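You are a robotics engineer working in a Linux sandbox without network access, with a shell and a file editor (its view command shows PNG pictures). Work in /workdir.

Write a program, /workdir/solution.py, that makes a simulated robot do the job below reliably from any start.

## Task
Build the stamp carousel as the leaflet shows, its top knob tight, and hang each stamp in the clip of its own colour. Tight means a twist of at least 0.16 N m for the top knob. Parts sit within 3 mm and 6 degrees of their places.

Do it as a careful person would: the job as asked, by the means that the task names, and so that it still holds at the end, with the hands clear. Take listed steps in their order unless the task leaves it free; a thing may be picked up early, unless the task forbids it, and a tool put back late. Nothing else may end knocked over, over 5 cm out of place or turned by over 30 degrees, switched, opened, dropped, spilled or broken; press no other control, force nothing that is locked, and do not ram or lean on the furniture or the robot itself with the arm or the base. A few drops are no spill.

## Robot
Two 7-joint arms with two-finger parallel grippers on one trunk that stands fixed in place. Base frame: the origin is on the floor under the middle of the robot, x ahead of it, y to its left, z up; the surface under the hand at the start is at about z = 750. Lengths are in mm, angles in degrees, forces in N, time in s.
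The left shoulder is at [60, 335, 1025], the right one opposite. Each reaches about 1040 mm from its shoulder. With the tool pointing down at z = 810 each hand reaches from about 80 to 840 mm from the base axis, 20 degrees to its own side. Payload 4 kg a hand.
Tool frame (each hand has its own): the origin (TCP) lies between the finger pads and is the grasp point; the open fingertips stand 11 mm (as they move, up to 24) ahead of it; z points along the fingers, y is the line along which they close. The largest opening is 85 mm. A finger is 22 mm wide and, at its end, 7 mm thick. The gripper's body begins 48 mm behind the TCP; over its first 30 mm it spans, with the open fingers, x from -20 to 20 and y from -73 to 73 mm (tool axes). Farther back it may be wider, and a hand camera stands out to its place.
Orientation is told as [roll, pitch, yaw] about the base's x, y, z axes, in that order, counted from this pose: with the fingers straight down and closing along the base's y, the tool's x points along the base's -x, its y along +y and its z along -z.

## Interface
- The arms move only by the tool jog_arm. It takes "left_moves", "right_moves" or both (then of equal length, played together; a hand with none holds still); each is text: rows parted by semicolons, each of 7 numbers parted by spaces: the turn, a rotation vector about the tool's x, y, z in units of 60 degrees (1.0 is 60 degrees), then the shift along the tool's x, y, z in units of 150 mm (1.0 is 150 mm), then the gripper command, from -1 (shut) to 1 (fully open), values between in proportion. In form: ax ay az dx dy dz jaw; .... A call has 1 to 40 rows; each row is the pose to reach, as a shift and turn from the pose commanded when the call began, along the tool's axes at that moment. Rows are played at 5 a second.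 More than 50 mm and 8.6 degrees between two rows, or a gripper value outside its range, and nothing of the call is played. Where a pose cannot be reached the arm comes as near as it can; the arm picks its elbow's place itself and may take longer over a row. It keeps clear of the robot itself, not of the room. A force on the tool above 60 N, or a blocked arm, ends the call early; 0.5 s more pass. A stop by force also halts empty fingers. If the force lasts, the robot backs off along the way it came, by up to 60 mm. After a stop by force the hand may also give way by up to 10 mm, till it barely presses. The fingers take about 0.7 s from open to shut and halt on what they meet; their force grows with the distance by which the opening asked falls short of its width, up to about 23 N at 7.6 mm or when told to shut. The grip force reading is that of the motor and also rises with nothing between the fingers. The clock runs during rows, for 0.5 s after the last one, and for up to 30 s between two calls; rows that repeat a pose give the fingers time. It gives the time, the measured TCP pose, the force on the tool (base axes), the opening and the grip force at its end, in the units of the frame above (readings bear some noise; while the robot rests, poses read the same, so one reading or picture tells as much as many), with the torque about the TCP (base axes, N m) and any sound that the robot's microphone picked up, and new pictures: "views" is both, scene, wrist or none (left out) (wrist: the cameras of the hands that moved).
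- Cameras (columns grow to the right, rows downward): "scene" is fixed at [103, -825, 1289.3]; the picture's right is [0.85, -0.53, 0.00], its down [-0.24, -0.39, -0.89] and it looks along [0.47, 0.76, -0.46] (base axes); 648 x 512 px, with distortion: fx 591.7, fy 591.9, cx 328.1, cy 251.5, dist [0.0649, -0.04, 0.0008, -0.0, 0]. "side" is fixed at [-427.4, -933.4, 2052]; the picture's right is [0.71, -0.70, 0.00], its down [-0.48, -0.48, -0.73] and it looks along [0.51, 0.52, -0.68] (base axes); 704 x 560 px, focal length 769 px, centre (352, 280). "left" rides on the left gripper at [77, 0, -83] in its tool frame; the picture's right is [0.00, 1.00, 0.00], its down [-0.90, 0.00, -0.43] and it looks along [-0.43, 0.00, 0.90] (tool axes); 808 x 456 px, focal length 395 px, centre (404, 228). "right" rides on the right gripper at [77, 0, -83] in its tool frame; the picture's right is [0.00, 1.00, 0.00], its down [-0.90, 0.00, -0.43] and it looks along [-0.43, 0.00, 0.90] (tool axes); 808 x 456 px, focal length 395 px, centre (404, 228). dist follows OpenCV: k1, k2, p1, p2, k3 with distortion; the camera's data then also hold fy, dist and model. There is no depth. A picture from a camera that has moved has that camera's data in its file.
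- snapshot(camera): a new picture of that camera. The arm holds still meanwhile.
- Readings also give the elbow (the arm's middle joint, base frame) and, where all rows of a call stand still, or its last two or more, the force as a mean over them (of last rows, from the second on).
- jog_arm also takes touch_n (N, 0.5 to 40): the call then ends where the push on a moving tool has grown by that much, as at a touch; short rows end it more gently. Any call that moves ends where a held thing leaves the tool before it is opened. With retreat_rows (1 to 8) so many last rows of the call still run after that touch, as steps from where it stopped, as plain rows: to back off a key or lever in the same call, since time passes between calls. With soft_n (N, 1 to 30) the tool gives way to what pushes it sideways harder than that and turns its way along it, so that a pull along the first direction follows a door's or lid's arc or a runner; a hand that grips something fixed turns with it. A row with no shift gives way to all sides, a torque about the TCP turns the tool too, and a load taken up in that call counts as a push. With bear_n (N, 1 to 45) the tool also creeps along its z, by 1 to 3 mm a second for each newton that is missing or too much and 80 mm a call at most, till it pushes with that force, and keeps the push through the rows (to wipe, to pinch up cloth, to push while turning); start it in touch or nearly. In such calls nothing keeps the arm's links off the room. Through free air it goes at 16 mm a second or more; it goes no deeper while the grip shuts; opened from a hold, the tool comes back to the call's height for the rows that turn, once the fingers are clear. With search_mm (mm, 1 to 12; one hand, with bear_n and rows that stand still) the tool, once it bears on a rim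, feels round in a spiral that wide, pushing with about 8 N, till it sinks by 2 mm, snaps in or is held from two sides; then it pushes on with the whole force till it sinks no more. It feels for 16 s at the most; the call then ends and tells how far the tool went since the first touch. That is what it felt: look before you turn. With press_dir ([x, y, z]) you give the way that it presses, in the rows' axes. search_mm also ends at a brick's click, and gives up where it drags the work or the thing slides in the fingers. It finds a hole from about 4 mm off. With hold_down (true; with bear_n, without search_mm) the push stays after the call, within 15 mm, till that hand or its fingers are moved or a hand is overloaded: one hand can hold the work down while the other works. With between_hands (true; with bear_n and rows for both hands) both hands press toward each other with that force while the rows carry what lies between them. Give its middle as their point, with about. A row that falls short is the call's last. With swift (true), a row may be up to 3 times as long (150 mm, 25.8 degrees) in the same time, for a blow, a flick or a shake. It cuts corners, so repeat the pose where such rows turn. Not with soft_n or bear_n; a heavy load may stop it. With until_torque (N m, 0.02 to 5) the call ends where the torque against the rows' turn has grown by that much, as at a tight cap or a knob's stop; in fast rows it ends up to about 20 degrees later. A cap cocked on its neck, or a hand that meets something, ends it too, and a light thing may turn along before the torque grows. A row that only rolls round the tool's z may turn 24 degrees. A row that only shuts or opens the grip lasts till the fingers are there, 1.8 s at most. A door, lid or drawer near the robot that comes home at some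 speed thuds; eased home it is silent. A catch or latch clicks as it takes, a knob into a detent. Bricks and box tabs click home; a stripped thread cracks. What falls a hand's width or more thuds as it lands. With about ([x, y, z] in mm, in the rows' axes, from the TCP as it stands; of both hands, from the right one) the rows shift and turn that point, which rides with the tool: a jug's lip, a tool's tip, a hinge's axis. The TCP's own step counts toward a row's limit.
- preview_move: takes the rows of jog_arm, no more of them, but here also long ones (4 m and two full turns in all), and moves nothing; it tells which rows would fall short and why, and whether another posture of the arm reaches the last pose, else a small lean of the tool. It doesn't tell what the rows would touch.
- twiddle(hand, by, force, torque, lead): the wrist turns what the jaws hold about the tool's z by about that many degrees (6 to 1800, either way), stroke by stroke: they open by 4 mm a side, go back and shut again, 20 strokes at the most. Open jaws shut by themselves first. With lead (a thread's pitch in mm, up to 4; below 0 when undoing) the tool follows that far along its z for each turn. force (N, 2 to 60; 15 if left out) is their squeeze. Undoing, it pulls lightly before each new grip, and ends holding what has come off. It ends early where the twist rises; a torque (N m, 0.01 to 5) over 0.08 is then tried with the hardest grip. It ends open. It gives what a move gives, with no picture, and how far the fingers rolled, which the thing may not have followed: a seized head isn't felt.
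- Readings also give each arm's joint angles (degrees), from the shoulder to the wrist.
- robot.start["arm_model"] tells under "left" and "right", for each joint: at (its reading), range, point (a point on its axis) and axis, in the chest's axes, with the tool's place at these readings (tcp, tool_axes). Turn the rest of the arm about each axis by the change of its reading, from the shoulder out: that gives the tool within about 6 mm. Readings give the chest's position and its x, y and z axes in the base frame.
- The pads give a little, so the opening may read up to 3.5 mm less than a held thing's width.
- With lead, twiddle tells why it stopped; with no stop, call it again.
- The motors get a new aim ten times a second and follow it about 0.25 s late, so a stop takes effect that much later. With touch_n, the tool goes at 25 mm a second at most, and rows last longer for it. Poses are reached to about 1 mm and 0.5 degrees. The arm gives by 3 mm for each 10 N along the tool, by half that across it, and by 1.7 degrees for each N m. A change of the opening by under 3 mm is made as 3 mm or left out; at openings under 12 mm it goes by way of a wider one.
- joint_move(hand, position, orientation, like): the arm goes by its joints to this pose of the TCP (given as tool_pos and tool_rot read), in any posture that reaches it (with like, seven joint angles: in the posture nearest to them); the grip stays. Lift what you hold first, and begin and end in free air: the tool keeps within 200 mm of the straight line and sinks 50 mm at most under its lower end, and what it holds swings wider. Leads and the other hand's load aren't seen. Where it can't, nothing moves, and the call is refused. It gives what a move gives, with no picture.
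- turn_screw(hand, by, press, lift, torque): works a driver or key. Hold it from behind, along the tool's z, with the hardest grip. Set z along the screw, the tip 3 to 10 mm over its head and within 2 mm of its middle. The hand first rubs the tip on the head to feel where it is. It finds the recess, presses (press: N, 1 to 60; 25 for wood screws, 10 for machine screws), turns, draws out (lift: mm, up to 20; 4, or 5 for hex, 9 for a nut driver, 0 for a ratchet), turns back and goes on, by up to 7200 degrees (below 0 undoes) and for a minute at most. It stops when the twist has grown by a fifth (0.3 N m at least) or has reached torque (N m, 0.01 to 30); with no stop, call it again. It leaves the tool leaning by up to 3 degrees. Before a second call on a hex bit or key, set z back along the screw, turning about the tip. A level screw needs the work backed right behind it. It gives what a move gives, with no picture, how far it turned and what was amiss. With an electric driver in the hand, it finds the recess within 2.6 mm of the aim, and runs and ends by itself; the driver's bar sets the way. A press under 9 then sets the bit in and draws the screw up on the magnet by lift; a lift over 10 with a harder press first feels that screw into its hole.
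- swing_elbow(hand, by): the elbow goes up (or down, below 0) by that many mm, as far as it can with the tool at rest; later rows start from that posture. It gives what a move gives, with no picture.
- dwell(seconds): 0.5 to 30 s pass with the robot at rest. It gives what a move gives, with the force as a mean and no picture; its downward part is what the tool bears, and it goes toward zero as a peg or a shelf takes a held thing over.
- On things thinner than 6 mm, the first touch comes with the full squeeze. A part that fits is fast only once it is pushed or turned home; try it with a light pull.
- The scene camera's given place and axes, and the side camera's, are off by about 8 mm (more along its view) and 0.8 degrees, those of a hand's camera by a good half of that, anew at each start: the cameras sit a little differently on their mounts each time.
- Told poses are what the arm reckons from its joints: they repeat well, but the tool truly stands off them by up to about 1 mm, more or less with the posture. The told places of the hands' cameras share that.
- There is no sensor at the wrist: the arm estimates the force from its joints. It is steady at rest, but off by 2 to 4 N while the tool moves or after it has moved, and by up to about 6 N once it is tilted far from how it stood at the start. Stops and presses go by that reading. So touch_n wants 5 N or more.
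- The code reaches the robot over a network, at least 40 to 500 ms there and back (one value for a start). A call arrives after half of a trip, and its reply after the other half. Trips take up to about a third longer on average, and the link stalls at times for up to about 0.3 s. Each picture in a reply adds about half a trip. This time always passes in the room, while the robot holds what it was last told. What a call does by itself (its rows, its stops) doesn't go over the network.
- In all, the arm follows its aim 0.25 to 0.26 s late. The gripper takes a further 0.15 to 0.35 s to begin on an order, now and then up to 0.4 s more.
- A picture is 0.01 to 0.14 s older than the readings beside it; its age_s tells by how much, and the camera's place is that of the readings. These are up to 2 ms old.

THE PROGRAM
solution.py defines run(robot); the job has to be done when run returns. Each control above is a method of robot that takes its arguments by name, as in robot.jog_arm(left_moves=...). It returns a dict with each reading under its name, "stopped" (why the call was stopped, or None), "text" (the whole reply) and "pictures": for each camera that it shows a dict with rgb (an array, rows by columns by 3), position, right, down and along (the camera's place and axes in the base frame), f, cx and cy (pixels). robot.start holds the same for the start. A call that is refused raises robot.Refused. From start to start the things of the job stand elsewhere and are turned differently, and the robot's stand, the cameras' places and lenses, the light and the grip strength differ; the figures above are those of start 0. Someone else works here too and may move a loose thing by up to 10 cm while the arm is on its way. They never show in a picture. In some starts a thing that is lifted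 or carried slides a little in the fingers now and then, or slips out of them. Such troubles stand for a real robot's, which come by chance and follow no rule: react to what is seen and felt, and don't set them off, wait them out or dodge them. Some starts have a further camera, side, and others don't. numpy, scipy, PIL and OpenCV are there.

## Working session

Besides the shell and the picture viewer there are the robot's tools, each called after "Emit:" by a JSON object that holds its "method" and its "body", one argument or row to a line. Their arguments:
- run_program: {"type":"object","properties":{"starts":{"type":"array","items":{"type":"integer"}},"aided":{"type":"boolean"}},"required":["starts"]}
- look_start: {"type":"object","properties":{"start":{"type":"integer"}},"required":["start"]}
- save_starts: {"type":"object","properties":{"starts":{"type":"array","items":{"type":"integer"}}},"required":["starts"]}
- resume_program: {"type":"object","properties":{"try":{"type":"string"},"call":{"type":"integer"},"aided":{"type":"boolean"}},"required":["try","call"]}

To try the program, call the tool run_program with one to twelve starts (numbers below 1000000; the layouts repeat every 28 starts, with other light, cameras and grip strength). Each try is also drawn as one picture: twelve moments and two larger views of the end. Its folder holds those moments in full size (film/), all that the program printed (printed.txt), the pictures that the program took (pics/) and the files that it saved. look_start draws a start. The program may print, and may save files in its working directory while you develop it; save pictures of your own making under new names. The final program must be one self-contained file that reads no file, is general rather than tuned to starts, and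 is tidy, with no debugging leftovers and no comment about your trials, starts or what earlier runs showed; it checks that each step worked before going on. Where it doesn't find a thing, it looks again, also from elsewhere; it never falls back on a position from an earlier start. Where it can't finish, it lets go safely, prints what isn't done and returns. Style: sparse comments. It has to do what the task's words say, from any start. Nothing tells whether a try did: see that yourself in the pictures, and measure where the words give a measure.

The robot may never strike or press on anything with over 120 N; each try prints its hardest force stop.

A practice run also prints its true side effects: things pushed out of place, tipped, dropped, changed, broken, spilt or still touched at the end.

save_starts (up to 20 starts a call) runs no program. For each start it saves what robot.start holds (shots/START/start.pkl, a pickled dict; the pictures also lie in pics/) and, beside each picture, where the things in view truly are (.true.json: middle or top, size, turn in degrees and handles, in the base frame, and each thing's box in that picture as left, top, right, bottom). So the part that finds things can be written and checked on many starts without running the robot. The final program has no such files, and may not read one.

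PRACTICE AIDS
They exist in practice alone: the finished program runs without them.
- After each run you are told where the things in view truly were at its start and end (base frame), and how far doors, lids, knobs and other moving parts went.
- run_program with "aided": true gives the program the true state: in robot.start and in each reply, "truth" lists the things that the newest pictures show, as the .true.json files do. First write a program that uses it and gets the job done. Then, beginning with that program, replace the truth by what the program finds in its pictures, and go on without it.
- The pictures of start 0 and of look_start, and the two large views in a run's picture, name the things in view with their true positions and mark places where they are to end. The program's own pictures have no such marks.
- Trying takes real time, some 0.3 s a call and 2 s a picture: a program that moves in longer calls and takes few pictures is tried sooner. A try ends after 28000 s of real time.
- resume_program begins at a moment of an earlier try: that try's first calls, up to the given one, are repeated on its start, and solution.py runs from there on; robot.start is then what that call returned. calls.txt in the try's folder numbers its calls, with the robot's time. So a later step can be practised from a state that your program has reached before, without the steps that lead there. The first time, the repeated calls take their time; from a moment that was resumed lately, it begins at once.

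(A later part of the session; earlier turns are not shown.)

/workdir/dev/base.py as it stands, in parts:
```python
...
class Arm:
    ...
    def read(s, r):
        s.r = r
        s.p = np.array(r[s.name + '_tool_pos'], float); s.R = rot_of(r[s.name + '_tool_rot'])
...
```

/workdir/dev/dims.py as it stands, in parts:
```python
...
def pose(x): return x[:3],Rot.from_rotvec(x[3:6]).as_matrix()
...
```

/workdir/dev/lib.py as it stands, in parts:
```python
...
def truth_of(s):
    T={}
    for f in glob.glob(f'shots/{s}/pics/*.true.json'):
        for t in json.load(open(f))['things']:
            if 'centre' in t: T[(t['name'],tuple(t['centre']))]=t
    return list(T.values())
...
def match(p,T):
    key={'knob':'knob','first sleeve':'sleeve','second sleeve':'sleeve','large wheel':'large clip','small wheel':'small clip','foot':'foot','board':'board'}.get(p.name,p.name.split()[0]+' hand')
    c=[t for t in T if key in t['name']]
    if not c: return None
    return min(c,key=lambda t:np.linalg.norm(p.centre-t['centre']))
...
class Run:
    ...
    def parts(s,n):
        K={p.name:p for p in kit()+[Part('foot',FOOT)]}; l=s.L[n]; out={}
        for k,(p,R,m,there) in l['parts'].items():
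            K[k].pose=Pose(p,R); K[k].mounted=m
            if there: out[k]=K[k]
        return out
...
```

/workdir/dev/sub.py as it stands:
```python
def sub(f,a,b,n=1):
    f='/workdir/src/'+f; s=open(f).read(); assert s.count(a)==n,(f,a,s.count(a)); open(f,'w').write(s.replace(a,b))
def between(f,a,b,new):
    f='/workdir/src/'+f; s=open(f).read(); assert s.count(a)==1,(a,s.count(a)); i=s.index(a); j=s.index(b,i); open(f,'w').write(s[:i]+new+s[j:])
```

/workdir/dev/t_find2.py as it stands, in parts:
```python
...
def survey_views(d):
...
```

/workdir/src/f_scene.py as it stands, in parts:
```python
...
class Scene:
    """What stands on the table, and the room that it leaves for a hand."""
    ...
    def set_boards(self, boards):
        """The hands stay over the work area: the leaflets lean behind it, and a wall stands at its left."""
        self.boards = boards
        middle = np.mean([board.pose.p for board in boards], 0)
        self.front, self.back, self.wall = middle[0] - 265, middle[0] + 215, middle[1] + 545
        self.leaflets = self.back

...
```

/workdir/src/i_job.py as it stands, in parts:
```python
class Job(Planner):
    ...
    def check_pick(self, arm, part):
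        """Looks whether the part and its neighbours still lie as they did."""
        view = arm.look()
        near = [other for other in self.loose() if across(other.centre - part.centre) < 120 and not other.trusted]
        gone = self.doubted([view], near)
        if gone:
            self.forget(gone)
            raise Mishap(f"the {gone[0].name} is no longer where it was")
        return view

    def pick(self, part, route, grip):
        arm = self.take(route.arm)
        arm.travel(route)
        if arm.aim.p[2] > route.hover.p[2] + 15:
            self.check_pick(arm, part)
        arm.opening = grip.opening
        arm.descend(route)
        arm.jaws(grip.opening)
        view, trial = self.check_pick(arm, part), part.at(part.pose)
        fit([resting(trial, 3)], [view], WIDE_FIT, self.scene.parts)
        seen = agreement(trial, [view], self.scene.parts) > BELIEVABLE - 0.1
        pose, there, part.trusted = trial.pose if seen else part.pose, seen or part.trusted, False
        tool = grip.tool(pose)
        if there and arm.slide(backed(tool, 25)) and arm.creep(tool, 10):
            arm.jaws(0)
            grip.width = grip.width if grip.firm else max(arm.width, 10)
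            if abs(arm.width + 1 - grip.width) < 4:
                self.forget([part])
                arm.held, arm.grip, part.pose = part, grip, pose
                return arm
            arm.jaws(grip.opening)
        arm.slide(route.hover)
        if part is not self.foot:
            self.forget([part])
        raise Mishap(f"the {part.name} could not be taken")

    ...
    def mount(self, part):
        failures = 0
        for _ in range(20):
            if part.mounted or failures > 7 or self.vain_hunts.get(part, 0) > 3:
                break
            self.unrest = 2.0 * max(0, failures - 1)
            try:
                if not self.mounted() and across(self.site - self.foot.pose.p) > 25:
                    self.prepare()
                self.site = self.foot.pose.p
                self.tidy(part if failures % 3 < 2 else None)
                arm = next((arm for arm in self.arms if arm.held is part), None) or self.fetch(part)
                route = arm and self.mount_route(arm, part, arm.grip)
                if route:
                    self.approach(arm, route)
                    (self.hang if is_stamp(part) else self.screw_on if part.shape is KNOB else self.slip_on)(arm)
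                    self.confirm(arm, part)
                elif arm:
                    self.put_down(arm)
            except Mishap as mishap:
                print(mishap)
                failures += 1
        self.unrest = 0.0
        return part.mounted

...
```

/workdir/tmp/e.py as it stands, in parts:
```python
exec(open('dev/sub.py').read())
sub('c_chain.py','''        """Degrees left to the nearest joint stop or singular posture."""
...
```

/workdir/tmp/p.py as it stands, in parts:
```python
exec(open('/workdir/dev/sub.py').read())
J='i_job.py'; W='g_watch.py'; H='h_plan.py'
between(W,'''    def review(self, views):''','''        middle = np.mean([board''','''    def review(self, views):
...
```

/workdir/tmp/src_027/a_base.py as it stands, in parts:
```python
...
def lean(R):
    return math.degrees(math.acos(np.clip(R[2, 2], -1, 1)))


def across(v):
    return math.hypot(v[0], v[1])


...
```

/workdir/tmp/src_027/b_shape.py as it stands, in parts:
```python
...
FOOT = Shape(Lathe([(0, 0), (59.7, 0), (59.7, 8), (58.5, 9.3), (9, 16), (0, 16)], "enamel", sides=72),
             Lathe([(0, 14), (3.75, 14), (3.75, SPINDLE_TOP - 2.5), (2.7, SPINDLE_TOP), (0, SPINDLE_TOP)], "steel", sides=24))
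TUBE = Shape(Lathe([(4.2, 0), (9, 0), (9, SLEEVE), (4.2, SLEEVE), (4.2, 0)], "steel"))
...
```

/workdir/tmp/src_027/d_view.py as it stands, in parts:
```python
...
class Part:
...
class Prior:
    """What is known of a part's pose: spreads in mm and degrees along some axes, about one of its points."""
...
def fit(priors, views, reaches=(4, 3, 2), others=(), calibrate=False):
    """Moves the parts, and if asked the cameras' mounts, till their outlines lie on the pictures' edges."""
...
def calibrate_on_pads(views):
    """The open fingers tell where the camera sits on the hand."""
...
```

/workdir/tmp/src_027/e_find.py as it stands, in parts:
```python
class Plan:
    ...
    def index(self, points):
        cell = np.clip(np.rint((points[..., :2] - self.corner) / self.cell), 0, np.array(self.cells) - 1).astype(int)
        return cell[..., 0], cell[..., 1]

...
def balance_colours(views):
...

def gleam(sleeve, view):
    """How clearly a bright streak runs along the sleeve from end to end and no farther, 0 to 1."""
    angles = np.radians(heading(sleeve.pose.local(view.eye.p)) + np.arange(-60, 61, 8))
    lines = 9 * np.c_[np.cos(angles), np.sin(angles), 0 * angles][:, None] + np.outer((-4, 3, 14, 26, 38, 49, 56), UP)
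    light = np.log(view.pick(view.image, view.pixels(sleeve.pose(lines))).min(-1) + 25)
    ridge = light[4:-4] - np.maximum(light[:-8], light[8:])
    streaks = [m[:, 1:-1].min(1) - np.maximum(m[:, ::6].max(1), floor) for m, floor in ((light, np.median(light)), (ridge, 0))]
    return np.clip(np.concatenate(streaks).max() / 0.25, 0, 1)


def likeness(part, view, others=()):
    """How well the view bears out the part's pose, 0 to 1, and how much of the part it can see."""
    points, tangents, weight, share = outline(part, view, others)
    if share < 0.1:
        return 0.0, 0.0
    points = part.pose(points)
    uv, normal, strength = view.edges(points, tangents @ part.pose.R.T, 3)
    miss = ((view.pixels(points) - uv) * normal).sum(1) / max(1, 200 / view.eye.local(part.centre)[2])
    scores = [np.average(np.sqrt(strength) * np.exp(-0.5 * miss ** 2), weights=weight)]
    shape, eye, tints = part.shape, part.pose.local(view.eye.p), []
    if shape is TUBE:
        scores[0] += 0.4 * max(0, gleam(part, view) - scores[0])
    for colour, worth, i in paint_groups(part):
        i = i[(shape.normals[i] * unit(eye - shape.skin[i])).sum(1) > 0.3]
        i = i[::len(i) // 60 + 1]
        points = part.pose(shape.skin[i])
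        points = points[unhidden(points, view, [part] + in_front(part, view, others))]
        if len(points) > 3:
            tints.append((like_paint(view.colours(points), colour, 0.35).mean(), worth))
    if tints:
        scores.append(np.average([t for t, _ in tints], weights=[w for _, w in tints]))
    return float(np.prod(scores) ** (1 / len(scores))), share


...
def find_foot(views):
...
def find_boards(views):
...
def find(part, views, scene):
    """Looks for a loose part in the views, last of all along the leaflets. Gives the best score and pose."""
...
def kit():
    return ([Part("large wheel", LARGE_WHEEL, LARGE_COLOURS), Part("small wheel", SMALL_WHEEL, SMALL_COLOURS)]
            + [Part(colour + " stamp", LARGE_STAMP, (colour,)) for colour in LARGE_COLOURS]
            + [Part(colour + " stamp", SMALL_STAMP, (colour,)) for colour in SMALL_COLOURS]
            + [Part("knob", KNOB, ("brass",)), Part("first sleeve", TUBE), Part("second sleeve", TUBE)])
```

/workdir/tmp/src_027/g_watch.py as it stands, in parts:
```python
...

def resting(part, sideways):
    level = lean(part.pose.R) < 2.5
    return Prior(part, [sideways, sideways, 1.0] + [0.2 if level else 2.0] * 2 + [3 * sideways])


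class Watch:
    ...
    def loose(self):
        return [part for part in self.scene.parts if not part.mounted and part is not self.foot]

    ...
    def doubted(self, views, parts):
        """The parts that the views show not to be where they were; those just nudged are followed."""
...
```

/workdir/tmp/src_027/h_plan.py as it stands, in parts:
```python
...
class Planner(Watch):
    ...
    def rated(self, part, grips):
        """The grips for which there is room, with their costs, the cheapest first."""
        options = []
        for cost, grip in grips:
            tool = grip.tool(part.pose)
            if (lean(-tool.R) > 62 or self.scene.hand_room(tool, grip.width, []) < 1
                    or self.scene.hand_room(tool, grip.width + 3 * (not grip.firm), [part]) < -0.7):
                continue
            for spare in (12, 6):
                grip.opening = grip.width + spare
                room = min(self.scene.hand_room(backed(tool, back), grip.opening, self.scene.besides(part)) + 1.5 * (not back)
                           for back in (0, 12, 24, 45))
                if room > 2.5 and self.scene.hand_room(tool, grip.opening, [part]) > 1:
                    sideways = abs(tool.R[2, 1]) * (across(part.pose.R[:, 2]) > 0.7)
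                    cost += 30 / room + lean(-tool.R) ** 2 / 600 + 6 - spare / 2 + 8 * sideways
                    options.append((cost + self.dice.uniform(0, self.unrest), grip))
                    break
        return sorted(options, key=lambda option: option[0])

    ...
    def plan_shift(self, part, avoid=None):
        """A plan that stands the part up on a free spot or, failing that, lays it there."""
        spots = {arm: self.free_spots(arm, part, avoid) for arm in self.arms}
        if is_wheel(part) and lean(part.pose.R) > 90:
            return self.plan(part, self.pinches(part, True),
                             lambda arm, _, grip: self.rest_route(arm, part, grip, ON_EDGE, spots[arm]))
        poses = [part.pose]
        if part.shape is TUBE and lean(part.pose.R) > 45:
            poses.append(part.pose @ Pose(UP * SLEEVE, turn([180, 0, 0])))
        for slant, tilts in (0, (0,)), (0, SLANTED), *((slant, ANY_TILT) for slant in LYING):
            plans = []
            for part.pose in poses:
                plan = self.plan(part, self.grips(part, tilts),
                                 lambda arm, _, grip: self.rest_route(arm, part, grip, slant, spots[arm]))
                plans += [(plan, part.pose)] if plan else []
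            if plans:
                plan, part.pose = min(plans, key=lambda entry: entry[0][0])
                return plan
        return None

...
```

```bash
cd /workdir && sed -n 240,360p runs/029_start54/log.txt | cut -c1-220
```

```text
    seated yellow stamp True 0.75 [430.8 103.7 782.9] lean 1.2 yaw -153.1
    seated blue stamp True 0.75 [489.6  -9.3 782.8] lean 1.5 yaw 28.3
== make_room cpu 50 wall 692
== pick second sleeve left lean 90 tilt 58 cam 178  [ 363.1 -149.   758. ]
#196 448 l join [ 318.1 -147.6  867. ] miss [-0.2  0.2  0.3] 0.1 F[2 1 0] w85.2 
    doubted ['second sleeve']
!! pick: the second sleeve is no longer where it was
== hunt cpu 51 wall 701
#198 453 l join [ 287.8  335.  1080. ] miss [-0.5  0.3  0.2] 0.2 F[ 1 -2 -1] w85.2 
#199 461 r join [ 345.5 -145.3  982. ] miss [0.3 0.1 0.1] 0.2 F[0 0 0] w85.2 
#201 466 r join [ 363.7 -131.   982. ] miss [ 0.  -0.3  0.4] 0.2 F[-1  1  0] w85.2 
#203 473 r join [ 379.8 -155.7  982. ] miss [ 0.1 -0.2  0.2] 0.3 F[-1  1 -1] w85.2 
    foot True 0.71 [460.3  45.6 749.4] [ 0.2 -0.7  0.1] | l 0.74 yaw 27.5 lean 0.1
    found second sleeve [ 363.6 -143.1  760.6] lean 90 yaw 6 0.69 label 0.00 [(203, [363.0, -149.0, 758.0], 90)]
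== make_room cpu 52 wall 732
== pick second sleeve left lean 90 tilt 58 cam 178  [ 363.6 -143.1  760.6]
#205 479 r join [ 289.3 -335.2 1080. ] miss [-0.1  0.6  0.1] 0.2 F[1 0 0] w85.2 
#206 483 l join [ 318.5 -141.8  867. ] miss [-0.5 -0.2 -0.6] 0.0 F[ 2  1 -1] w85.2 
    doubted ['second sleeve']
!! pick: the second sleeve is no longer where it was
== hunt cpu 53 wall 745
#208 488 l join [ 287.8  335.  1080. ] miss [-0.6  0.   0.4] 0.1 F[ 2  0 -1] w85.2 
#209 495 r join [ 346.3 -137.9  982. ] miss [0.4 0.1 0. ] 0.3 F[0 1 1] w85.2 
#211 501 r join [ 365.6 -125.2  982. ] miss [-0.  -0.  -0.2] 0.3 F[-1 -2 -1] w85.2 
#213 507 r join [ 379.7 -151.1  982. ] miss [0.  0.3 0.2] 0.2 F[-1  0  1] w85.2 
    foot True 0.70 [460.2  45.5 749.9] [-0.1 -0.   0.6] | l 0.75 yaw 27.5 lean 0.2
    found second sleeve [ 363.2 -142.9  760.6] lean 90 yaw 158 0.71 label 0.00 [(213, [363.0, -149.0, 758.0], 90)]
== make_room cpu 54 wall 774
== pick second sleeve left lean 90 tilt -58 cam -1  [ 363.2 -142.9  760.6]
#215 514 r join [ 289.3 -335.2 1080. ] miss [0.3 0.3 0.2] 0.3 F[0 0 0] w85.2 
#216 521 l join [ 318.1 -141.8  867. ] miss [-0.3 -0.3  0. ] 0.3 F[3 1 0] w85.2 
#218 523 l jog_ [ 318.1 -141.8  818.4] miss [-0.3 -0.   0.1] 0.4 F[2 2 0] w30.0 
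#219 524 l jog_ [ 318.1 -141.8  818.4] miss [-0.3 -0.   0.2] 0.4 F[2 2 0] w30.0 
#221 526 l jog_ [ 328.5 -140.9  801.4] miss [-0.   0.5 -0.3] 0.2 F[2 2 1] w30.0 
#222 528 l jog_ to10 [ 341.9 -141.3  780.2] miss [ 0.4  0.  -0.4] 0.3 F[3 1 0] w30.0 
#223 529 l jog_ [ 341.9 -141.3  780.2] miss [0.3 0.  0. ] 0.3 F[3 0 1] w16.8 
    moved [-0.1  0.7  0.2 -0.  -0.2 -0.4]
#224 530 l jog_ [ 341.9 -141.3  792.2] miss [-0.1  0.4 -0.2] 0.3 F[ 4  2 -3] w16.8 
#226 534 l jog_ [ 341.9 -141.4  850.4] miss [0.  0.1 0. ] 0.1 F[ 2  0 -1] w26.8 
#226 534 l jog_ [ 341.9 -141.3  850.2] miss [0.1 0.  0.2] 0.2 F[ 2  0 -1] w26.8 stopped in row 2 (left hand): the held thing left the tool; 
!! make_room: the second sleeve slipped out of the fingers
== hunt cpu 55 wall 802
#227 535 l jog_ [ 341.9 -141.4  910.1] miss [0.4 0.1 0.8] 0.1 F[ 2  2 -2] w26.8 
#228 542 l join [ 287.8  335.  1080. ] miss [ 0.2 -0.2  0.1] 0.2 F[ 2 -1  0] w26.8 
#229 550 r join [ 345.2 -141.2  982. ] miss [-0.1 -0.3  0. ] 0.4 F[0 0 0] w85.2 
#231 555 r join [ 360.8 -124.1  982. ] miss [0.2 0.4 0.1] 0.2 F[ 0 -1  0] w85.2 
#233 562 r join [ 380.8 -145.9  982. ] miss [ 0.6 -0.1  0.5] 0.2 F[0 1 1] w85.2 
    foot True 0.69 [460.   45.4 750. ] [-0.2 -0.1  0.1] | l 0.72 yaw 27.4 lean 0.3
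    found second sleeve [ 356.6 -182.   757.9] lean 90 yaw 111 0.79 label 0.00 [(233, [357.0, -182.0, 758.0], 90)]
== make_room cpu 57 wall 833
== pick second sleeve left lean 90 tilt -90 cam 129  [ 356.6 -182.   757.9]
#235 569 r join [ 289.3 -335.2 1080. ] miss [-0.1 -0.2  0.2] 0.4 F[ 0  1 -1] w85.2 
#236 578 l join [ 366.8 -194.4  864.6] miss [ 0.1 -0.3  0.1] 0.4 F[2 0 0] w26.8 
#238 581 l jog_ [ 366.8 -194.4  822.3] miss [0.3 0.4 0.4] 0.2 F[ 0 -1  0] w30.0 
#239 582 l jog_ [ 366.8 -194.4  822.3] miss [0.3 0.3 0.7] 0.2 F[ 0 -1  0] w30.0 
    doubted ['second sleeve']
!! pick: the second sleeve is no longer where it was
== hunt cpu 59 wall 854
#241 584 l jog_ [ 366.8 -194.4  864.6] miss [0.1 0.7 0.1] 0.1 F[2 0 0] w30.0 
#242 593 l join [ 287.8  335.  1080. ] miss [-0.4  0.1  0. ] 0.0 F[0 0 0] w30.0 
#243 601 r join [ 339.5 -187.4  982. ] miss [ 0.3 -0.1  0.2] 0.2 F[ 0  1 -1] w85.2 
#245 606 r join [ 348.4 -166.   982. ] miss [-0.2  0.5  0. ] 0.3 F[ 0 -1 -1] w85.2 
#247 613 r join [ 374.5 -179.6  982. ] miss [ 0.3 -0.3  0.3] 0.3 F[0 0 0] w85.2 
    foot True 0.65 [460.2  45.7 750.1] [0.2 0.2 0.1] | l 0.60 yaw 27.7 lean 0.4
    found second sleeve [ 331.8 -135.5  758.9] lean 90 yaw -39 0.74 label 0.00 [(247, [332.0, -136.0, 758.0], 90)]
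== make_room cpu 60 wall 881
== pick second sleeve left lean 90 tilt 90 cam 128  [ 331.8 -135.5  758.9]
#249 623 r join [ 289.3 -335.2 1080. ] miss [-0.6 -0.3  0.1] 0.2 F[ 1  1 -1] w85.2 
#250 632 l join [ 321.9 -122.9  864.6] miss [-0.6  0.  -0. ] 0.2 F[1 1 2] w30.0 
#252 634 l jog_ [ 321.9 -122.9  823.3] miss [-0.4 -0.4  0.4] 0.2 F[1 0 2] w30.0 
#253 635 l jog_ [ 321.9 -122.9  823.3] miss [-0.3 -0.1  0.8] 0.2 F[1 0 2] w30.0 
#255 637 l jog_ [ 321.7 -122.4  802.5] miss [ 0.3  0.  -0.1] 0.1 F[2 0 1] w30.0 
#256 638 l jog_ to10 [ 321.6 -122.2  777.5] miss [-0.2  0.3 -0.5] 0.2 F[0 0 2] w30.0 
#257 640 l jog_ [ 321.6 -122.2  777.5] miss [-0.1  0.6 -0.6] 0.2 F[0 0 2] w16.8 
    moved [-0.4  0.8 -1.1  0.4  0.3 -0.1]
#258 641 l jog_ [ 321.6 -122.2  789.5] miss [-0.5 -0.   0.1] 0.2 F[ 0  0 -1] w16.8 
#259 642 l jog_ [ 321.6 -122.2  847.5] miss [0.1 0.1 0.5] 0.3 F[0 1 0] w16.8 
    hold second sleeve True 0.78 [-0.   0.  -0.2] [-5.6  0.4  0.1] label 0.00
== put_down cpu 67 wall 915
#261 645 l jog_ [ 321.6 -122.2  913.7] miss [ 0.1 -0.   0.2] 0.2 F[ 0 -2  0] w16.8 
#263 652 l jog_ [368.7 -76.4 932.1] miss [-0.3 -0.1 -0.2] 0.1 F[1 0 0] w26.8 
#263 652 l jog_ [ 480.6  238.1 1038.1] miss [-112.1 -314.6 -106.2] 54.7 F[1 0 0] w26.8 stopped (left hand): the held thing left the tool; the comma
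!! swing: the second sleeve slipped out of the fingers
== hunt cpu 67 wall 928
#264 658 l join [ 287.8  335.  1080. ] miss [ 0.2 -0.2  0.1] 0.4 F[ 1 -1  0] w26.8 
#265 667 r join [367.5 -80.4 982. ] miss [-0.5  0.1 -0.3] 0.2 F[0 0 0] w85.2 
#267 672 r join [377.4 -59.5 982. ] miss [-0.1 -0.3  0.3] 0.3 F[-1  2 -2] w85.2 
#269 680 r join [402.8 -74.4 982. ] miss [-0.1  0.2 -0.3] 0.3 F[0 0 0] w85.2 
    foot True 0.74 [460.3  45.4 749.6] [ 0.  -0.3 -0.4] | l 0.74 yaw 27.5 lean 0.0
    found second sleeve [284.5 -71.5 757.9] lean 90 yaw -180 0.72 label 0.00 [(269, [285.0, -71.0, 758.0], 90)]
== make_room cpu 69 wall 960
== pick second sleeve left lean 90 tilt -90 cam 175  [284.5 -71.5 757.9]
#271 686 r join [ 289.3 -335.2 1080. ] miss [-0.2 -0.  -0.1] 0.3 F[1 1 0] w85.2 
#272 693 l join [300.4 -72.8 864.6] miss [-0.3  0.2  0.1] 0.2 F[1 0 1] w26.8 
#274 695 l jog_ [300.4 -72.8 822.3] miss [-0.2  0.2 -0.5] 0.2 F[ 0 -1  2] w30.0 
#275 696 l jog_ [300.4 -72.8 822.3] miss [-0.3  0.1 -0. ] 0.2 F[ 0 -2  2] w30.0 
    doubted ['second sleeve']
!! pick: the second sleeve is no longer where it was
== hunt cpu 71 wall 978
#277 698 l jog_ [300.4 -72.8 864.6] miss [-0.1  0.4  0.1] 0.1 F[2 0 1] w30.0 
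#278 705 l join [ 287.8  335.  1080. ] miss [-0.2  0.  -0.5] 0.1 F[0 0 1] w30.0 
#279 712 r join [267.  -67.3 982. ] miss [-0.   0.2  0.4] 0.2 F[ 0 -1 -1] w85.2 
#281 717 r join [285.6 -53.5 982. ] miss [-0.2 -0.3 -0.4] 0.2 F[ 0  0 -1] w85.2 
#283 724 r join [301.  -78.7 982. ] miss [-0.5 -0.1  0.3] 0.1 F[0 1 0] w85.2 
    foot True 0.72 [460.7  45.1 749.8] [ 0.4 -0.3  0.2] | l 0.73 yaw 27.5 lean 0.1
    found second sleeve [285.  -65.8 760.5] lean 90 yaw 43 0.70 label 0.00 [(283, [285.0, -71.0, 758.0], 90)]
== make_room cpu 73 wall 1009
== pick second sleeve left lean 90 tilt -58 cam -4  [285.  -65.8 760.5]
#285 731 r join [ 289.3 -335.2 1080. ] miss [-0.3 -0.2  0.5] 0.2 F[ 2  0 -1] w85.2 
#286 739 l join [240.1 -62.4 867. ] miss [-0.2 -0.3  0.2] 0.3 F[4 1 0] w30.0 
#288 740 l jog_ [240.1 -62.4 818.2] miss [ 0.  -0.2 -0.2] 0.3 F[2 0 0] w30.0 
#289 742 l jog_ [240.1 -62.4 818.2] miss [ 0.1 -0.1 -0.2] 0.3 F[2 0 0] w30.0 
#291 743 l jog_ [250.5 -61.2 801.2] miss [ 0.2  0.2 -0.2] 0.5 F[1 1 1] w30.0 
#292 745 l jog_ to10 [263.8 -62.4 780.1] miss [ 0.2  0.1 -0.5] 0.3 F[1 2 1] w30.0 
#293 746 l jog_ [263.8 -62.4 780.1] miss [ 0.1  0.  -0.1] 0.3 F[1 2 2] w16.4 
    moved [-0.1  1.2  0.2 -0.  -0.2 -0.7]
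#294 748 l jog_ [263.8 -62.4 792.1] miss [-0.1  0.2 -0.4] 0.3 F[3 1 0] w16.4 
#295 749 l jog_ [263.8 -62.4 850.1] miss [-0.8 -0.4  0.6] 0.2 F[ 2  1 -1] w16.4 
    hold second sleeve True 0.78 [ 0.7 -0.1  2.6] [-2.  -1.9 -1.4] label 0.00
== put_down cpu 73 wall 1037
#297 751 l jog_ [263.8 -62.4 916.4] miss [-0.6  0.3  0.4] 0.1 F[ 2  1 -1] w16.4 
```

```bash
cd /workdir && for d in runs/02[1245]_* runs/029_* runs/026_* runs/027_*; do [ -f $d/log.txt ] || continue; n=$(grep -c '^== pick' $d/log.txt); s=$(grep -E 'slipped' $d/log.txt | sed -E 's/!! ([a-z_]+): the (.*) slipped.*/\2(\1)/' | tr '\n' ','); i=$(grep -c INJ $d/log.txt); echo "$(basename $d) picks $n inj $i: $s"; done
```

```text
021_start28 picks 24 inj 0: 
021_start31 picks 38 inj 0: knob(approach),
021_start45 picks 40 inj 0: 
021_start51 picks 46 inj 0: red stamp(put_down),yellow stamp(approach),yellow stamp(hang),knob(approach),
022_start117 picks 18 inj 0: 
022_start29 picks 16 inj 0: second sleeve(approach),
022_start58 picks 16 inj 0: 
022_start88 picks 18 inj 0: 
029_start35 picks 18 inj 0: 
029_start38 picks 19 inj 0: purple stamp(swing),
029_start39 picks 23 inj 0: 
029_start41 picks 20 inj 0: first sleeve(swing),
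029_start48 picks 25 inj 0: 
029_start49 picks 26 inj 0: second sleeve(make_room),second sleeve(swing),
029_start52 picks 17 inj 0: 
029_start54 picks 23 inj 0: second sleeve(make_room),second sleeve(swing),pink stamp(swing),
026_start14 picks 33 inj 10: 
026_start15 picks 22 inj 4: green stamp(approach),second sleeve(approach),
026_start16 picks 15 inj 5: 
026_start18 picks 22 inj 6: 
027_start1 picks 32 inj 6: 
027_start15 picks 31 inj 6: orange stamp(make_room),orange stamp(put_down),
027_start2 picks 71 inj 6: 
027_start22 picks 27 inj 6: 
027_start25 picks 9 inj 3: knob(make_room),
027_start27 picks 40 inj 6: pink stamp(approach),purple stamp(approach),teal stamp(put_down),
027_start4 picks 71 inj 6: 
027_start51 picks 38 inj 6: small wheel(approach),knob(make_room),purple stamp(put_down),
```

```bash
cd /workdir && export OMP_NUM_THREADS=1 OPENBLAS_NUM_THREADS=1 && cp -r src tmp/src_029 && python - <<'E'
exec(open('dev/sub.py').read())
sub('i_job.py','''        for _ in range(20):
            if part.mounted or failures > 7 or self.vain_hunts.get(part, 0) > 3:
                break
            self.unrest = 2.0 * max(0, failures - 1)''','''        for _ in range(36):
            if part.mounted or failures > 13 or self.vain_hunts.get(part, 0) > 3:
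                break
            self.unrest = 2.0 * np.clip(failures - 1, 0, 4)''')
sub('g_watch.py','''def resting(part, sideways):''','''def is_elusive(part):
    """A lying sleeve mirrors the table, so that pictures show it only roughly."""
    return part.shape is TUBE and lean(part.pose.R) > 45


def resting(part, sideways):''')
sub('i_job.py','''        near = [other for other in self.loose() if across(other.centre - part.centre) < 120 and not other.trusted]
        gone = self.doubted([view], near)''','''        near = [other for other in self.loose() if across(other.centre - part.centre) < 120]
        gone = self.doubted([view], [other for other in near if not (other.trusted or is_elusive(other))])''')
sub('i_job.py','''        pose, there, part.trusted = trial.pose if seen else part.pose, seen or part.trusted, False
''','''        pose, there = trial.pose if seen else part.pose, seen or part.trusted or is_elusive(part)
        part.trusted = False
''')
sub('h_plan.py','''            for spare in (12, 6):
                grip.opening''','''            for rank, spare in enumerate((24, 12, 6) if is_elusive(part) else (12, 6)):
                grip.opening''')
sub('h_plan.py','''+ 6 - spare / 2 + 8 * sideways''','''+ 3 * rank + 8 * sideways''')
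sub('h_plan.py','''        if part.shape is TUBE and lean(part.pose.R) > 45:
            poses''','''        if is_elusive(part):
            poses''')
E
dev/build.sh && python dev/t_sleeve.py
```

```text
026_start14 393 3 0.86 side -1.5 along 0.5 z -0.3 1.2s [1.0, 1.0, 1.0]
026_start15 1107 3 0.45 side -46.8 along -48.2 z 27.5 2.4s [0.0]
026_start15 1135 6 0.92 side -1.4 along -0.1 z 0.9 0.7s [1.0, 0.1]
026_start16 293 3 0.74 side 1.2 along -1.0 z 0.9 1.1s [1.0, 1.0, 0.0]
026_start18 304 6 0.84 side -1.4 along 0.8 z -0.2 0.9s [1.0, 1.0, 1.0]
026_start18 330 3 0.71 side -1.2 along 0.5 z 0.9 1.0s [1.0, 1.0, 0.7]
027_start1 41 3 0.86 side 0.5 along 0.4 z 0.3 1.1s [1.0, 1.0, 1.0]
027_start1 225 3 0.90 side -1.4 along 0.1 z -0.5 0.9s [1.0, 1.0, 0.0]
027_start15 385 3 0.85 side -0.5 along 0.9 z 0.9 1.6s [1.0, 1.0, 1.0]
027_start2 280 3 0.75 side 0.2 along -0.4 z 0.9 0.9s [1.0, 1.0, 0.6]
027_start25 53 3 0.83 side 1.4 along 0.6 z 0.9 1.2s [1.0, 1.0, 1.0]
029_start48 251 3 0.75 side -0.2 along 0.1 z 0.2 0.7s [1.0, 1.0, 1.0]
029_start49 248 3 0.67 side -1.9 along -1.8 z 0.9 1.0s [1.0, 1.0, 0.8]
029_start49 261 3 0.68 side -4.2 along -1.4 z 0.9 1.2s [1.0, 1.0, 1.0]
029_start49 274 3 0.74 side -3.2 along -1.1 z 0.9 1.1s [1.0, 1.0, 1.0]
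029_start49 293 3 0.71 side -3.0 along -0.6 z 0.9 1.0s [1.0, 1.0, 1.0]
029_start49 314 3 0.71 side 2.0 along 1.6 z -0.1 0.9s [1.0, 1.0, 1.0]
029_start49 327 3 0.75 side 3.0 along 1.6 z 0.9 0.9s [1.0, 1.0, 1.0]
029_start54 200 3 0.73 side 6.0 along 0.4 z 2.6 1.1s [1.0, 1.0, 1.0]
029_start54 210 3 0.75 side 6.1 along 0.0 z 2.6 0.8s [1.0, 1.0, 1.0]
029_start54 230 3 0.83 side 0.3 along 0.3 z -0.1 0.7s [1.0, 1.0, 1.0]
029_start54 244 3 0.78 side -0.2 along 0.5 z 0.9 0.8s [1.0, 1.0, 1.0]
029_start54 266 3 0.76 side -0.6 along -0.5 z -0.1 0.8s [1.0, 1.0, 1.0]
029_start54 280 3 0.74 side 5.2 along -0.4 z 2.5 1.0s [1.0, 1.0, 1.0]
mean 3.87 max 46.8
```

```bash
cd /workdir && export OMP_NUM_THREADS=1 OPENBLAS_NUM_THREADS=1 && cp src/e_find.py tmp/e_find_bak.py && python - <<'E'
exec(open('dev/sub.py').read())
sub('e_find.py','''for m, floor in ((light, np.median(light)), (ridge, 0))]''','''for m, floor in ((light[4:-4], np.median(light)), (ridge, 0))]''')
E
dev/build.sh && python dev/t_sleeve.py
```

```text
026_start14 393 3 0.81 side -1.5 along 0.5 z -0.3 1.1s [1.0, 1.0, 0.1]
026_start15 1107 3 0.45 side -46.8 along -48.2 z 27.5 2.2s [0.0]
026_start15 1135 6 0.92 side -1.4 along -0.1 z 0.9 0.6s [1.0, 0.1]
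026_start16 293 3 0.74 side 1.2 along -1.0 z 0.9 1.0s [1.0, 1.0, 0.0]
026_start18 304 6 0.84 side -1.4 along 0.8 z -0.2 0.8s [1.0, 1.0, 1.0]
026_start18 330 3 0.71 side -1.2 along 0.5 z 0.9 0.9s [1.0, 1.0, 0.7]
027_start1 41 3 0.86 side 0.5 along 0.4 z 0.3 1.0s [1.0, 1.0, 1.0]
027_start1 225 3 0.90 side -1.4 along 0.1 z -0.5 0.8s [1.0, 1.0, 0.0]
027_start15 385 3 0.85 side -0.5 along 0.9 z 0.9 1.5s [1.0, 1.0, 1.0]
027_start2 280 3 0.75 side 0.2 along -0.4 z 0.9 0.8s [1.0, 1.0, 0.6]
027_start25 53 3 0.83 side 1.4 along 0.6 z 0.9 1.2s [1.0, 1.0, 1.0]
029_start48 251 3 0.75 side -0.2 along 0.1 z 0.2 0.6s [1.0, 1.0, 1.0]
029_start49 248 3 0.67 side -1.9 along -1.8 z 0.9 0.9s [1.0, 1.0, 0.8]
029_start49 261 3 0.68 side -4.2 along -1.4 z 0.9 1.1s [1.0, 1.0, 1.0]
029_start49 274 3 0.74 side -3.2 along -1.1 z 0.9 1.0s [1.0, 1.0, 1.0]
029_start49 293 3 0.71 side -3.0 along -0.6 z 0.9 1.0s [1.0, 1.0, 1.0]
029_start49 314 3 0.71 side 2.0 along 1.6 z -0.1 0.8s [1.0, 1.0, 1.0]
029_start49 327 3 0.75 side 3.0 along 1.6 z 0.9 0.8s [1.0, 1.0, 1.0]
029_start54 200 3 0.70 side 2.0 along 0.0 z 0.5 1.1s [1.0, 1.0, 1.0]
029_start54 210 3 0.68 side 2.2 along -0.1 z 0.7 0.9s [1.0, 1.0, 1.0]
029_start54 230 3 0.83 side 0.3 along 0.3 z -0.1 0.7s [1.0, 1.0, 1.0]
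029_start54 244 3 0.78 side -0.2 along 0.5 z 0.9 0.8s [1.0, 1.0, 1.0]
029_start54 266 3 0.76 side -0.6 along -0.5 z -0.1 0.9s [1.0, 1.0, 1.0]
029_start54 280 3 0.69 side 1.6 along -0.4 z 0.9 1.0s [1.0, 1.0, 1.0]
mean 3.40 max 46.8
```

```bash
cd /workdir && cat dev/t_all.py; echo ------; cat dev/t_find2.py; echo -----; cat dev/lib.py; echo ----; cat dev/t_hunt.py
```

```text
# python dev/t_all.py run[,run] -> searches every loose part in every circle of views and compares with its known pose
exec(open('/workdir/dev/t_hunt.py').read().split("if __name__")[0])
ims=[]
for d in sys.argv[1].split(','):
    R=Run(d); groups=[]; n=0; start=None
    for l in open(R.d+'/log.txt'):
        if l.startswith('#'): n=int(l[1:].split()[0]); start=n if start is None else start
        if l.startswith('=='): start=None; hunt=l.startswith('== hunt')
        if l.startswith('    foot') and start is not None:
            g=[k for k in R.L if start<=k<=n+2]; start=None
            if hunt and len(g)>=3: groups.append(g)
    done={}
    for ns in groups:
        V=None; nxt=min([k for k in R.L if k>ns[-1]],default=ns[-1])
        for name,q in R.parts(nxt).items():
            key=(name,tuple((q.centre//15).astype(int)))
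            if q.mounted or name=='foot' or done.get(key,0)>=1: continue
            V=V or [R.view(n) for n in ns]
            if len(best_views(q.centre,V,9))<2: continue
            done[key]=done.get(key,0)+1
            S=scene_at(R,nxt,name); p={k.name:k for k in kit()}[name]; t=time.time(); sc,p.pose=find(p,V,S)
            off=np.linalg.norm(p.centre-q.centre) if p.pose else 999; ok=off<4 and sc>0.6
            print(d[-2:],ns[0],name[:8],'L%.0f'%lean(q.pose.R),'%.2f'%sc,'ok' if ok else 'BAD %s %s known %.2f vis %d'%(q.centre,p.pose and p.centre,agreement(q,best_views(q.centre,V,5),S.parts),len(best_views(q.centre,V,9))),flush=True)
            if not ok: ims+=([crop(v,[q],220,45) for v in best_views(q.centre,V,3)]+[np.zeros((220,220,3),np.uint8)]*3)[:3]
if ims: sheet(ims,6,sys.argv[2])
------
exec(open('/workdir/dev/lib.py').read())
def survey_views(d):
    if len(d)<3: return load_views(int(d))+(int(d),)
    R=Run(d); C={'left':Camera(),'right':Camera()}; V=[]
    for h in C:
        f=R.d+'/pics/000_%s.png'%h
        if os.path.exists(f):
            c=json.load(open(f[:-4]+'.json')); c['rgb']=np.array(Image.open(f).convert('RGB')); v=View(c,C[h],85.); v.hand=h; V.append(v)
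    for n,l in R.L.items():
        if len(l['parts'])>2: break
        v=R.view(n); v.camera=C[l['arm']]; v.hand=l['arm']; v.remount(); V.append(v)
    return V,C,int(d.split('start')[1])%28
if __name__=='__main__':
  for d in sys.argv[1].split(','):
    V,C,s=survey_views(d); T=truth_of(s); t0=time.time()
    for h in C: W=[v for v in V if v.hand==h]; calibrate_on_pads(W); balance_colours(W)
    sc,pose=find_foot(V); foot=Part('foot',FOOT,(),pose); B=find_boards(V)
    fit([Prior(p,[10,10,.3,.05,.05,5]) for p in [foot]+B],V,(8,5,3,2,2),calibrate=True); S=Scene(); S.set_boards(B)
    line='%s foot %.2f'%(d[-2:],sc); known=S.parts=[foot]
    for p in kit():
        sc,p.pose=find(p,V,S)
        if p.pose is None: line+=' MISSING '+p.name; continue
        known.append(p); t=match(p,T); e=p.centre-t['centre']; l=lean(p.pose.R); dl=l-t['tilt'] if p.shape is not TUBE else abs(wrap(l,180))-abs(wrap(t['tilt'],180))
        line+=' %s%s%.0f'%(p.name[:2],'_' if 45<l<135 else '',100*sc)+(' BAD %s %.0f'%(e.round(1),dl) if np.linalg.norm(e)>3 or abs(dl)>4 else '')
    if 'false' in sys.argv:
        line+=' || false'
        for p in kit()[(-2 if 'sl' in sys.argv else 2):-1]:
            p.name+='x'; sc,p.pose=find(p,V,S)
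            if sc>.4: line+=' %s%.0f%s'%(p.name[:2],100*sc,p.centre.round().astype(int))
    print(line,'%.0fs'%(time.time()-t0),flush=True)
-----
import pickle,time,glob,json,sys,os,re
os.chdir('/workdir')
for _f in sorted(glob.glob('src/[a-y]_*.py')): exec(compile(open(_f).read(),_f,'exec'))
np.set_printoptions(precision=2,suppress=True,linewidth=170)
def survey_dir(s): return sorted(glob.glob(f'runs/00[67]_start{s}'))[-1]
LAY=[0,3,7,10,11,13,17,19,20,21,23,26]
def load_views(s):
    L=pickle.load(open(survey_dir(s)+'/log.pkl','rb')); C={'left':Camera(),'right':Camera()}
    V=[View(c,C[h],w) for h,c,w in L]
    for v,(h,c,w) in zip(V,L): v.hand=h
    return V,C
def truth_of(s):
    T={}
    for f in glob.glob(f'shots/{s}/pics/*.true.json'):
        for t in json.load(open(f))['things']:
            if 'centre' in t: T[(t['name'],tuple(t['centre']))]=t
    return list(T.values())
def crop(v,parts,size=200,half=None,at=None,gamma=.7):
    U=[v.pixels(p.pose(outline(p,v)[0])) for p in parts]; U=np.vstack(U) if U else np.zeros((0,2))
    c=v.pixels(parts[0].centre if at is None else at)
    if half is None: half=parts[0].shape.radius*1.15
    h=half*v.focal/max(v.eye.local(parts[0].centre if at is None else at)[2],30); s=size/2/h
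    A=np.array([[s,0,size/2-c[0]*s],[0,s,size/2-c[1]*s]])
    im=cv2.warpAffine((255*(v.rgb/255.)**gamma).astype(np.uint8),A,(size,size),flags=cv2.INTER_CUBIC)
    for u in U@A[:,:2].T+A[:,2]:
        if (u>=0).all() and (u<size-1).all(): im[int(u[1]+.5):int(u[1]+.5)+1+(size>250),int(u[0]+.5):int(u[0]+.5)+1+(size>250)]=(0,255,0)
    return im[...,::-1].copy()
def sheet(ims,n,path='tmp/a.png'):
    ims=list(ims); ims+=[ims[0]*0]*(-len(ims)%n); cv2.imwrite(path,np.vstack([np.hstack(ims[i:i+n]) for i in range(0,len(ims),n)]))
def match(p,T):
    key={'knob':'knob','first sleeve':'sleeve','second sleeve':'sleeve','large wheel':'large clip','small wheel':'small clip','foot':'foot','board':'board'}.get(p.name,p.name.split()[0]+' hand')
    c=[t for t in T if key in t['name']]
    if not c: return None
    return min(c,key=lambda t:np.linalg.norm(p.centre-t['centre']))
def load_found(s,views=False):
    L,cal=pickle.load(open(f'tmp/found{s}.pkl','rb')); K={p.name:p for p in kit()}; P=[];B=[]
    for n,p,R in L:
        if n=='board': B.append(Part(n,PLANK,(),Pose(p,R)))
        elif n=='foot': P.append(Part(n,FOOT,(),Pose(p,R)))
        else: P.append(K[n].at(Pose(p,R)))
    if not views: return P,B
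    V,C=load_views(s)
    for h in C: C[h].error,C[h].grey=cal[h]
    for v in V: v.remount()
    return P,B,V
from PIL import Image
class Run:
    def __init__(s,d):
        s.d='runs/'+d if os.path.isdir('runs/'+d) else sorted(glob.glob(f'runs/{d}*'))[-1]; s.L={l['n']:l for l in pickle.load(open(s.d+'/looks.pkl','rb'))}
        s.F=dict(zip(s.L,[f[:-4] for f in sorted(glob.glob(s.d+'/pics/*.png'),key=lambda f:int(os.path.basename(f).split('_')[0])) if '/000_' not in f]))
    def view(s,n):
        l=s.L[n]; f=s.F[n]; c=json.load(open(f+'.json')); c['rgb']=np.array(Image.open(f+'.png').convert('RGB'))
        cam=Camera(); cam.error,cam.grey=l['err'],l['grey']; v=View(c,cam,l['w']); v.n=n; return v
    def parts(s,n):
        K={p.name:p for p in kit()+[Part('foot',FOOT)]}; l=s.L[n]; out={}
        for k,(p,R,m,there) in l['parts'].items():
            K[k].pose=Pose(p,R); K[k].mounted=m
            if there: out[k]=K[k]
        return out
    def held(s,n,v):
        h=s.L[n]['held']
        if h: return {p.name:p for p in kit()+[Part('foot',FOOT)]}[h[0]].at(v.tool@Pose(h[1],h[2]))
def job_at(run,n,lay=None):
    """A dry job in the state of that look."""
    lay=int(run.d.split('start')[-1])%28 if lay is None else lay
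    rb=Fake(lay); job=Job(rb); rb.bind(job); l=run.L[n]
    job.scene.set_boards([Part('board',PLANK,(),Pose(p,R)) for p,R in l['boards']]); job.scene.parts=[]
    for k,(p,R,m,there) in l['parts'].items():
        part=job.foot if k=='foot' else job.parts[k]; part.pose,part.mounted=Pose(p,R),m
        if there: job.scene.add(part)
    job.site=job.foot.pose.p
    return job
----
# python dev/t_hunt.py run[,run] [show]  -> repeats every search of the logged hunts and compares with the logged truth
exec(open('/workdir/dev/lib.py').read())
def scene_at(R,n,name):
    P=R.parts(n); P.pop(name,None); S=Scene(); S.set_boards([Part('board',PLANK,(),Pose(*b)) for b in R.L[n]['boards']]); S.parts=list(P.values()); return S
def cases(d):
    R=Run(d); group=None; start=None; out=[]; n=0
    for l in open(R.d+'/log.txt'):
        if l.startswith('#'): n=int(l[1:].split()[0]); start=n if start is None else start
        if l.startswith('=='): start=None; group=None
        m=re.match(r'    found (.*?) (NOT|\[).*\[\((\d+), \[([^\]]*)\], (\w+)\)\]',l)
        if l.startswith('    foot'): group=[k for k in R.L if start is not None and start<=k<=n+2]; start=None
        if m and group: out.append((m[1],group,np.array(eval(m[4])),m[2]!='NOT'))
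    return R,out
if __name__=='__main__':
    ims=[]
    for d in sys.argv[1].split(','):
        R,C=cases(d); done={}
        for name,ns,truth,was in C:
            key=(name,tuple(truth)); done[key]=done.get(key,0)+1
            if done[key]>(3 if 'all' not in sys.argv else 99) or len(sys.argv)>2 and sys.argv[2] not in name+'all': continue
            V=[R.view(n) for n in ns]; S=scene_at(R,ns[-1],name); p={k.name:k for k in kit()}[name]; t=time.time(); sc,p.pose=find(p,V,S)
            off=np.linalg.norm(p.centre-truth) if p.pose else 999; vis=len(best_views(truth,V,9))
            print(d,ns[0],len(ns),name,truth,'vis',vis,'%.2f'%sc,'OK' if off<6 else 'wrong',p.pose and (p.centre,'lean %.0f'%lean(p.pose.R)),'%.1fs'%(time.time()-t),flush=True)
            if p.pose and (off>6 and sc>0.5): ims+=([crop(v,[p]+S.parts,220) for v in best_views(p.centre,V,3)]+[np.zeros((220,220,3),np.uint8)]*3)[:3]
    if ims: sheet(ims,6)
```

```bash
cd /workdir && export OMP_NUM_THREADS=1 OPENBLAS_NUM_THREADS=1 && cat > dev/t_sl2.py <<'E'
# sleeves in the surveys of all layouts: scores and errors
exec(open('/workdir/dev/t_find2.py').read().replace("__name__=='__main__'","0"))
for d in sys.argv[1].split(','):
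    V,C,s=survey_views(d); T=truth_of(s)
    for h in C: W=[v for v in V if v.hand==h]; calibrate_on_pads(W); balance_colours(W)
    sc,pose=find_foot(V); foot=Part('foot',FOOT,(),pose); B=find_boards(V)
    fit([Prior(p,[10,10,.3,.05,.05,5]) for p in [foot]+B],V,(8,5,3,2,2),calibrate=True); S=Scene(); S.set_boards(B); S.parts=[foot]
    line=d
    new=gleam
    for tag in 'new','old':
        if tag=='old':
            src=open('tmp/e_find_bak.py').read(); exec(src[src.index('def gleam'):src.index('def likeness')])
        S.parts=[foot]; line+=' | '+tag
        for p in kit()[-2:]:
            sc,p.pose=find(p,V,S); t=match(p,T); S.parts.append(p); line+=' L%.0f %.2f e%.1f'%(lean(p.pose.R),sc,np.linalg.norm(p.centre-t['centre']))
    gleam=new
    print(line,flush=True)
E
(python dev/t_sl2.py 0,3,7,10,11,13,17,19,20,21,23,26 > tmp/s1.txt 2>&1 &) ; python dev/t_sl2.py 029_start35,029_start38,029_start39,029_start41,029_start48,029_start49,029_start52,029_start54,022_start117,022_start29,022_start58,022_start88; sleep 20; cat tmp/s1.txt
```

```text
029_start35 | new L0 0.86 e1.4 L0 0.83 e1.3 | old L0 0.86 e1.4 L0 0.83 e1.3
029_start38 | new L0 0.84 e0.7 L0 0.92 e1.1 | old L0 0.84 e0.7 L0 0.92 e1.1
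029_start39 | new L0 0.94 e1.3 L90 0.86 e1.0 | old L0 0.94 e1.3 L90 0.86 e1.0
029_start41 | new L0 0.85 e0.6 L0 0.87 e0.8 | old L0 0.85 e0.6 L0 0.87 e0.8
029_start48 | new L0 0.84 e1.6 L90 0.87 e0.5 | old L0 0.84 e1.6 L90 0.87 e0.5
029_start49 | new L0 0.84 e1.6 L90 0.77 e2.2 | old L0 0.84 e1.6 L90 0.77 e2.2
029_start52 | new L0 0.86 e0.8 L0 0.81 e1.2 | old L0 0.86 e0.8 L0 0.81 e1.2
029_start54 | new L0 0.83 e1.3 L90 0.72 e0.9 | old L0 0.83 e1.3 L90 0.72 e0.9
022_start117 | new L0 0.77 e0.8 L0 0.88 e1.0 | old L0 0.77 e0.8 L0 0.88 e1.0
022_start29 | new L0 0.89 e0.5 L0 0.90 e0.7 | old L0 0.89 e0.5 L0 0.90 e0.7
022_start58 | new L0 0.81 e0.7 L0 0.81 e0.8 | old L0 0.81 e0.7 L0 0.81 e0.8
022_start88 | new L0 0.80 e1.0 L0 0.93 e1.2 | old L0 0.80 e1.0 L0 0.93 e1.2
0 | new L0 0.92 e1.4 L0 0.81 e1.6 | old L0 0.92 e1.4 L0 0.81 e1.6
3 | new L0 0.91 e1.2 L90 0.88 e1.1 | old L0 0.91 e1.2 L90 0.88 e1.1
7 | new L0 0.90 e0.3 L0 0.83 e0.9 | old L0 0.90 e0.3 L0 0.83 e0.9
10 | new L0 0.82 e0.8 L0 0.90 e1.4 | old L0 0.82 e0.8 L0 0.90 e1.4
11 | new L0 0.93 e0.8 L90 0.89 e1.6 | old L0 0.93 e0.8 L90 0.89 e1.6
13 | new L0 0.89 e0.9 L0 0.83 e1.9 | old L0 0.89 e0.9 L0 0.83 e1.9
17 | new L0 0.91 e0.6 L90 0.86 e1.0 | old L0 0.91 e0.6 L90 0.86 e1.0
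19 | new L0 0.81 e1.6 L0 0.89 e2.4 | old L0 0.81 e1.6 L0 0.89 e2.4
20 | new L0 0.84 e1.6 L90 0.86 e0.3 | old L0 0.84 e1.6 L90 0.86 e0.3
21 | new L0 0.85 e1.2 L90 0.83 e1.4 | old L0 0.85 e1.2 L90 0.83 e1.4
23 | new L0 0.91 e1.4 L90 0.88 e0.6 | old L0 0.91 e1.4 L90 0.88 e0.6
26 | new L0 0.87 e1.0 L90 0.74 e1.4 | old L0 0.87 e1.0 L90 0.74 e1.4
```

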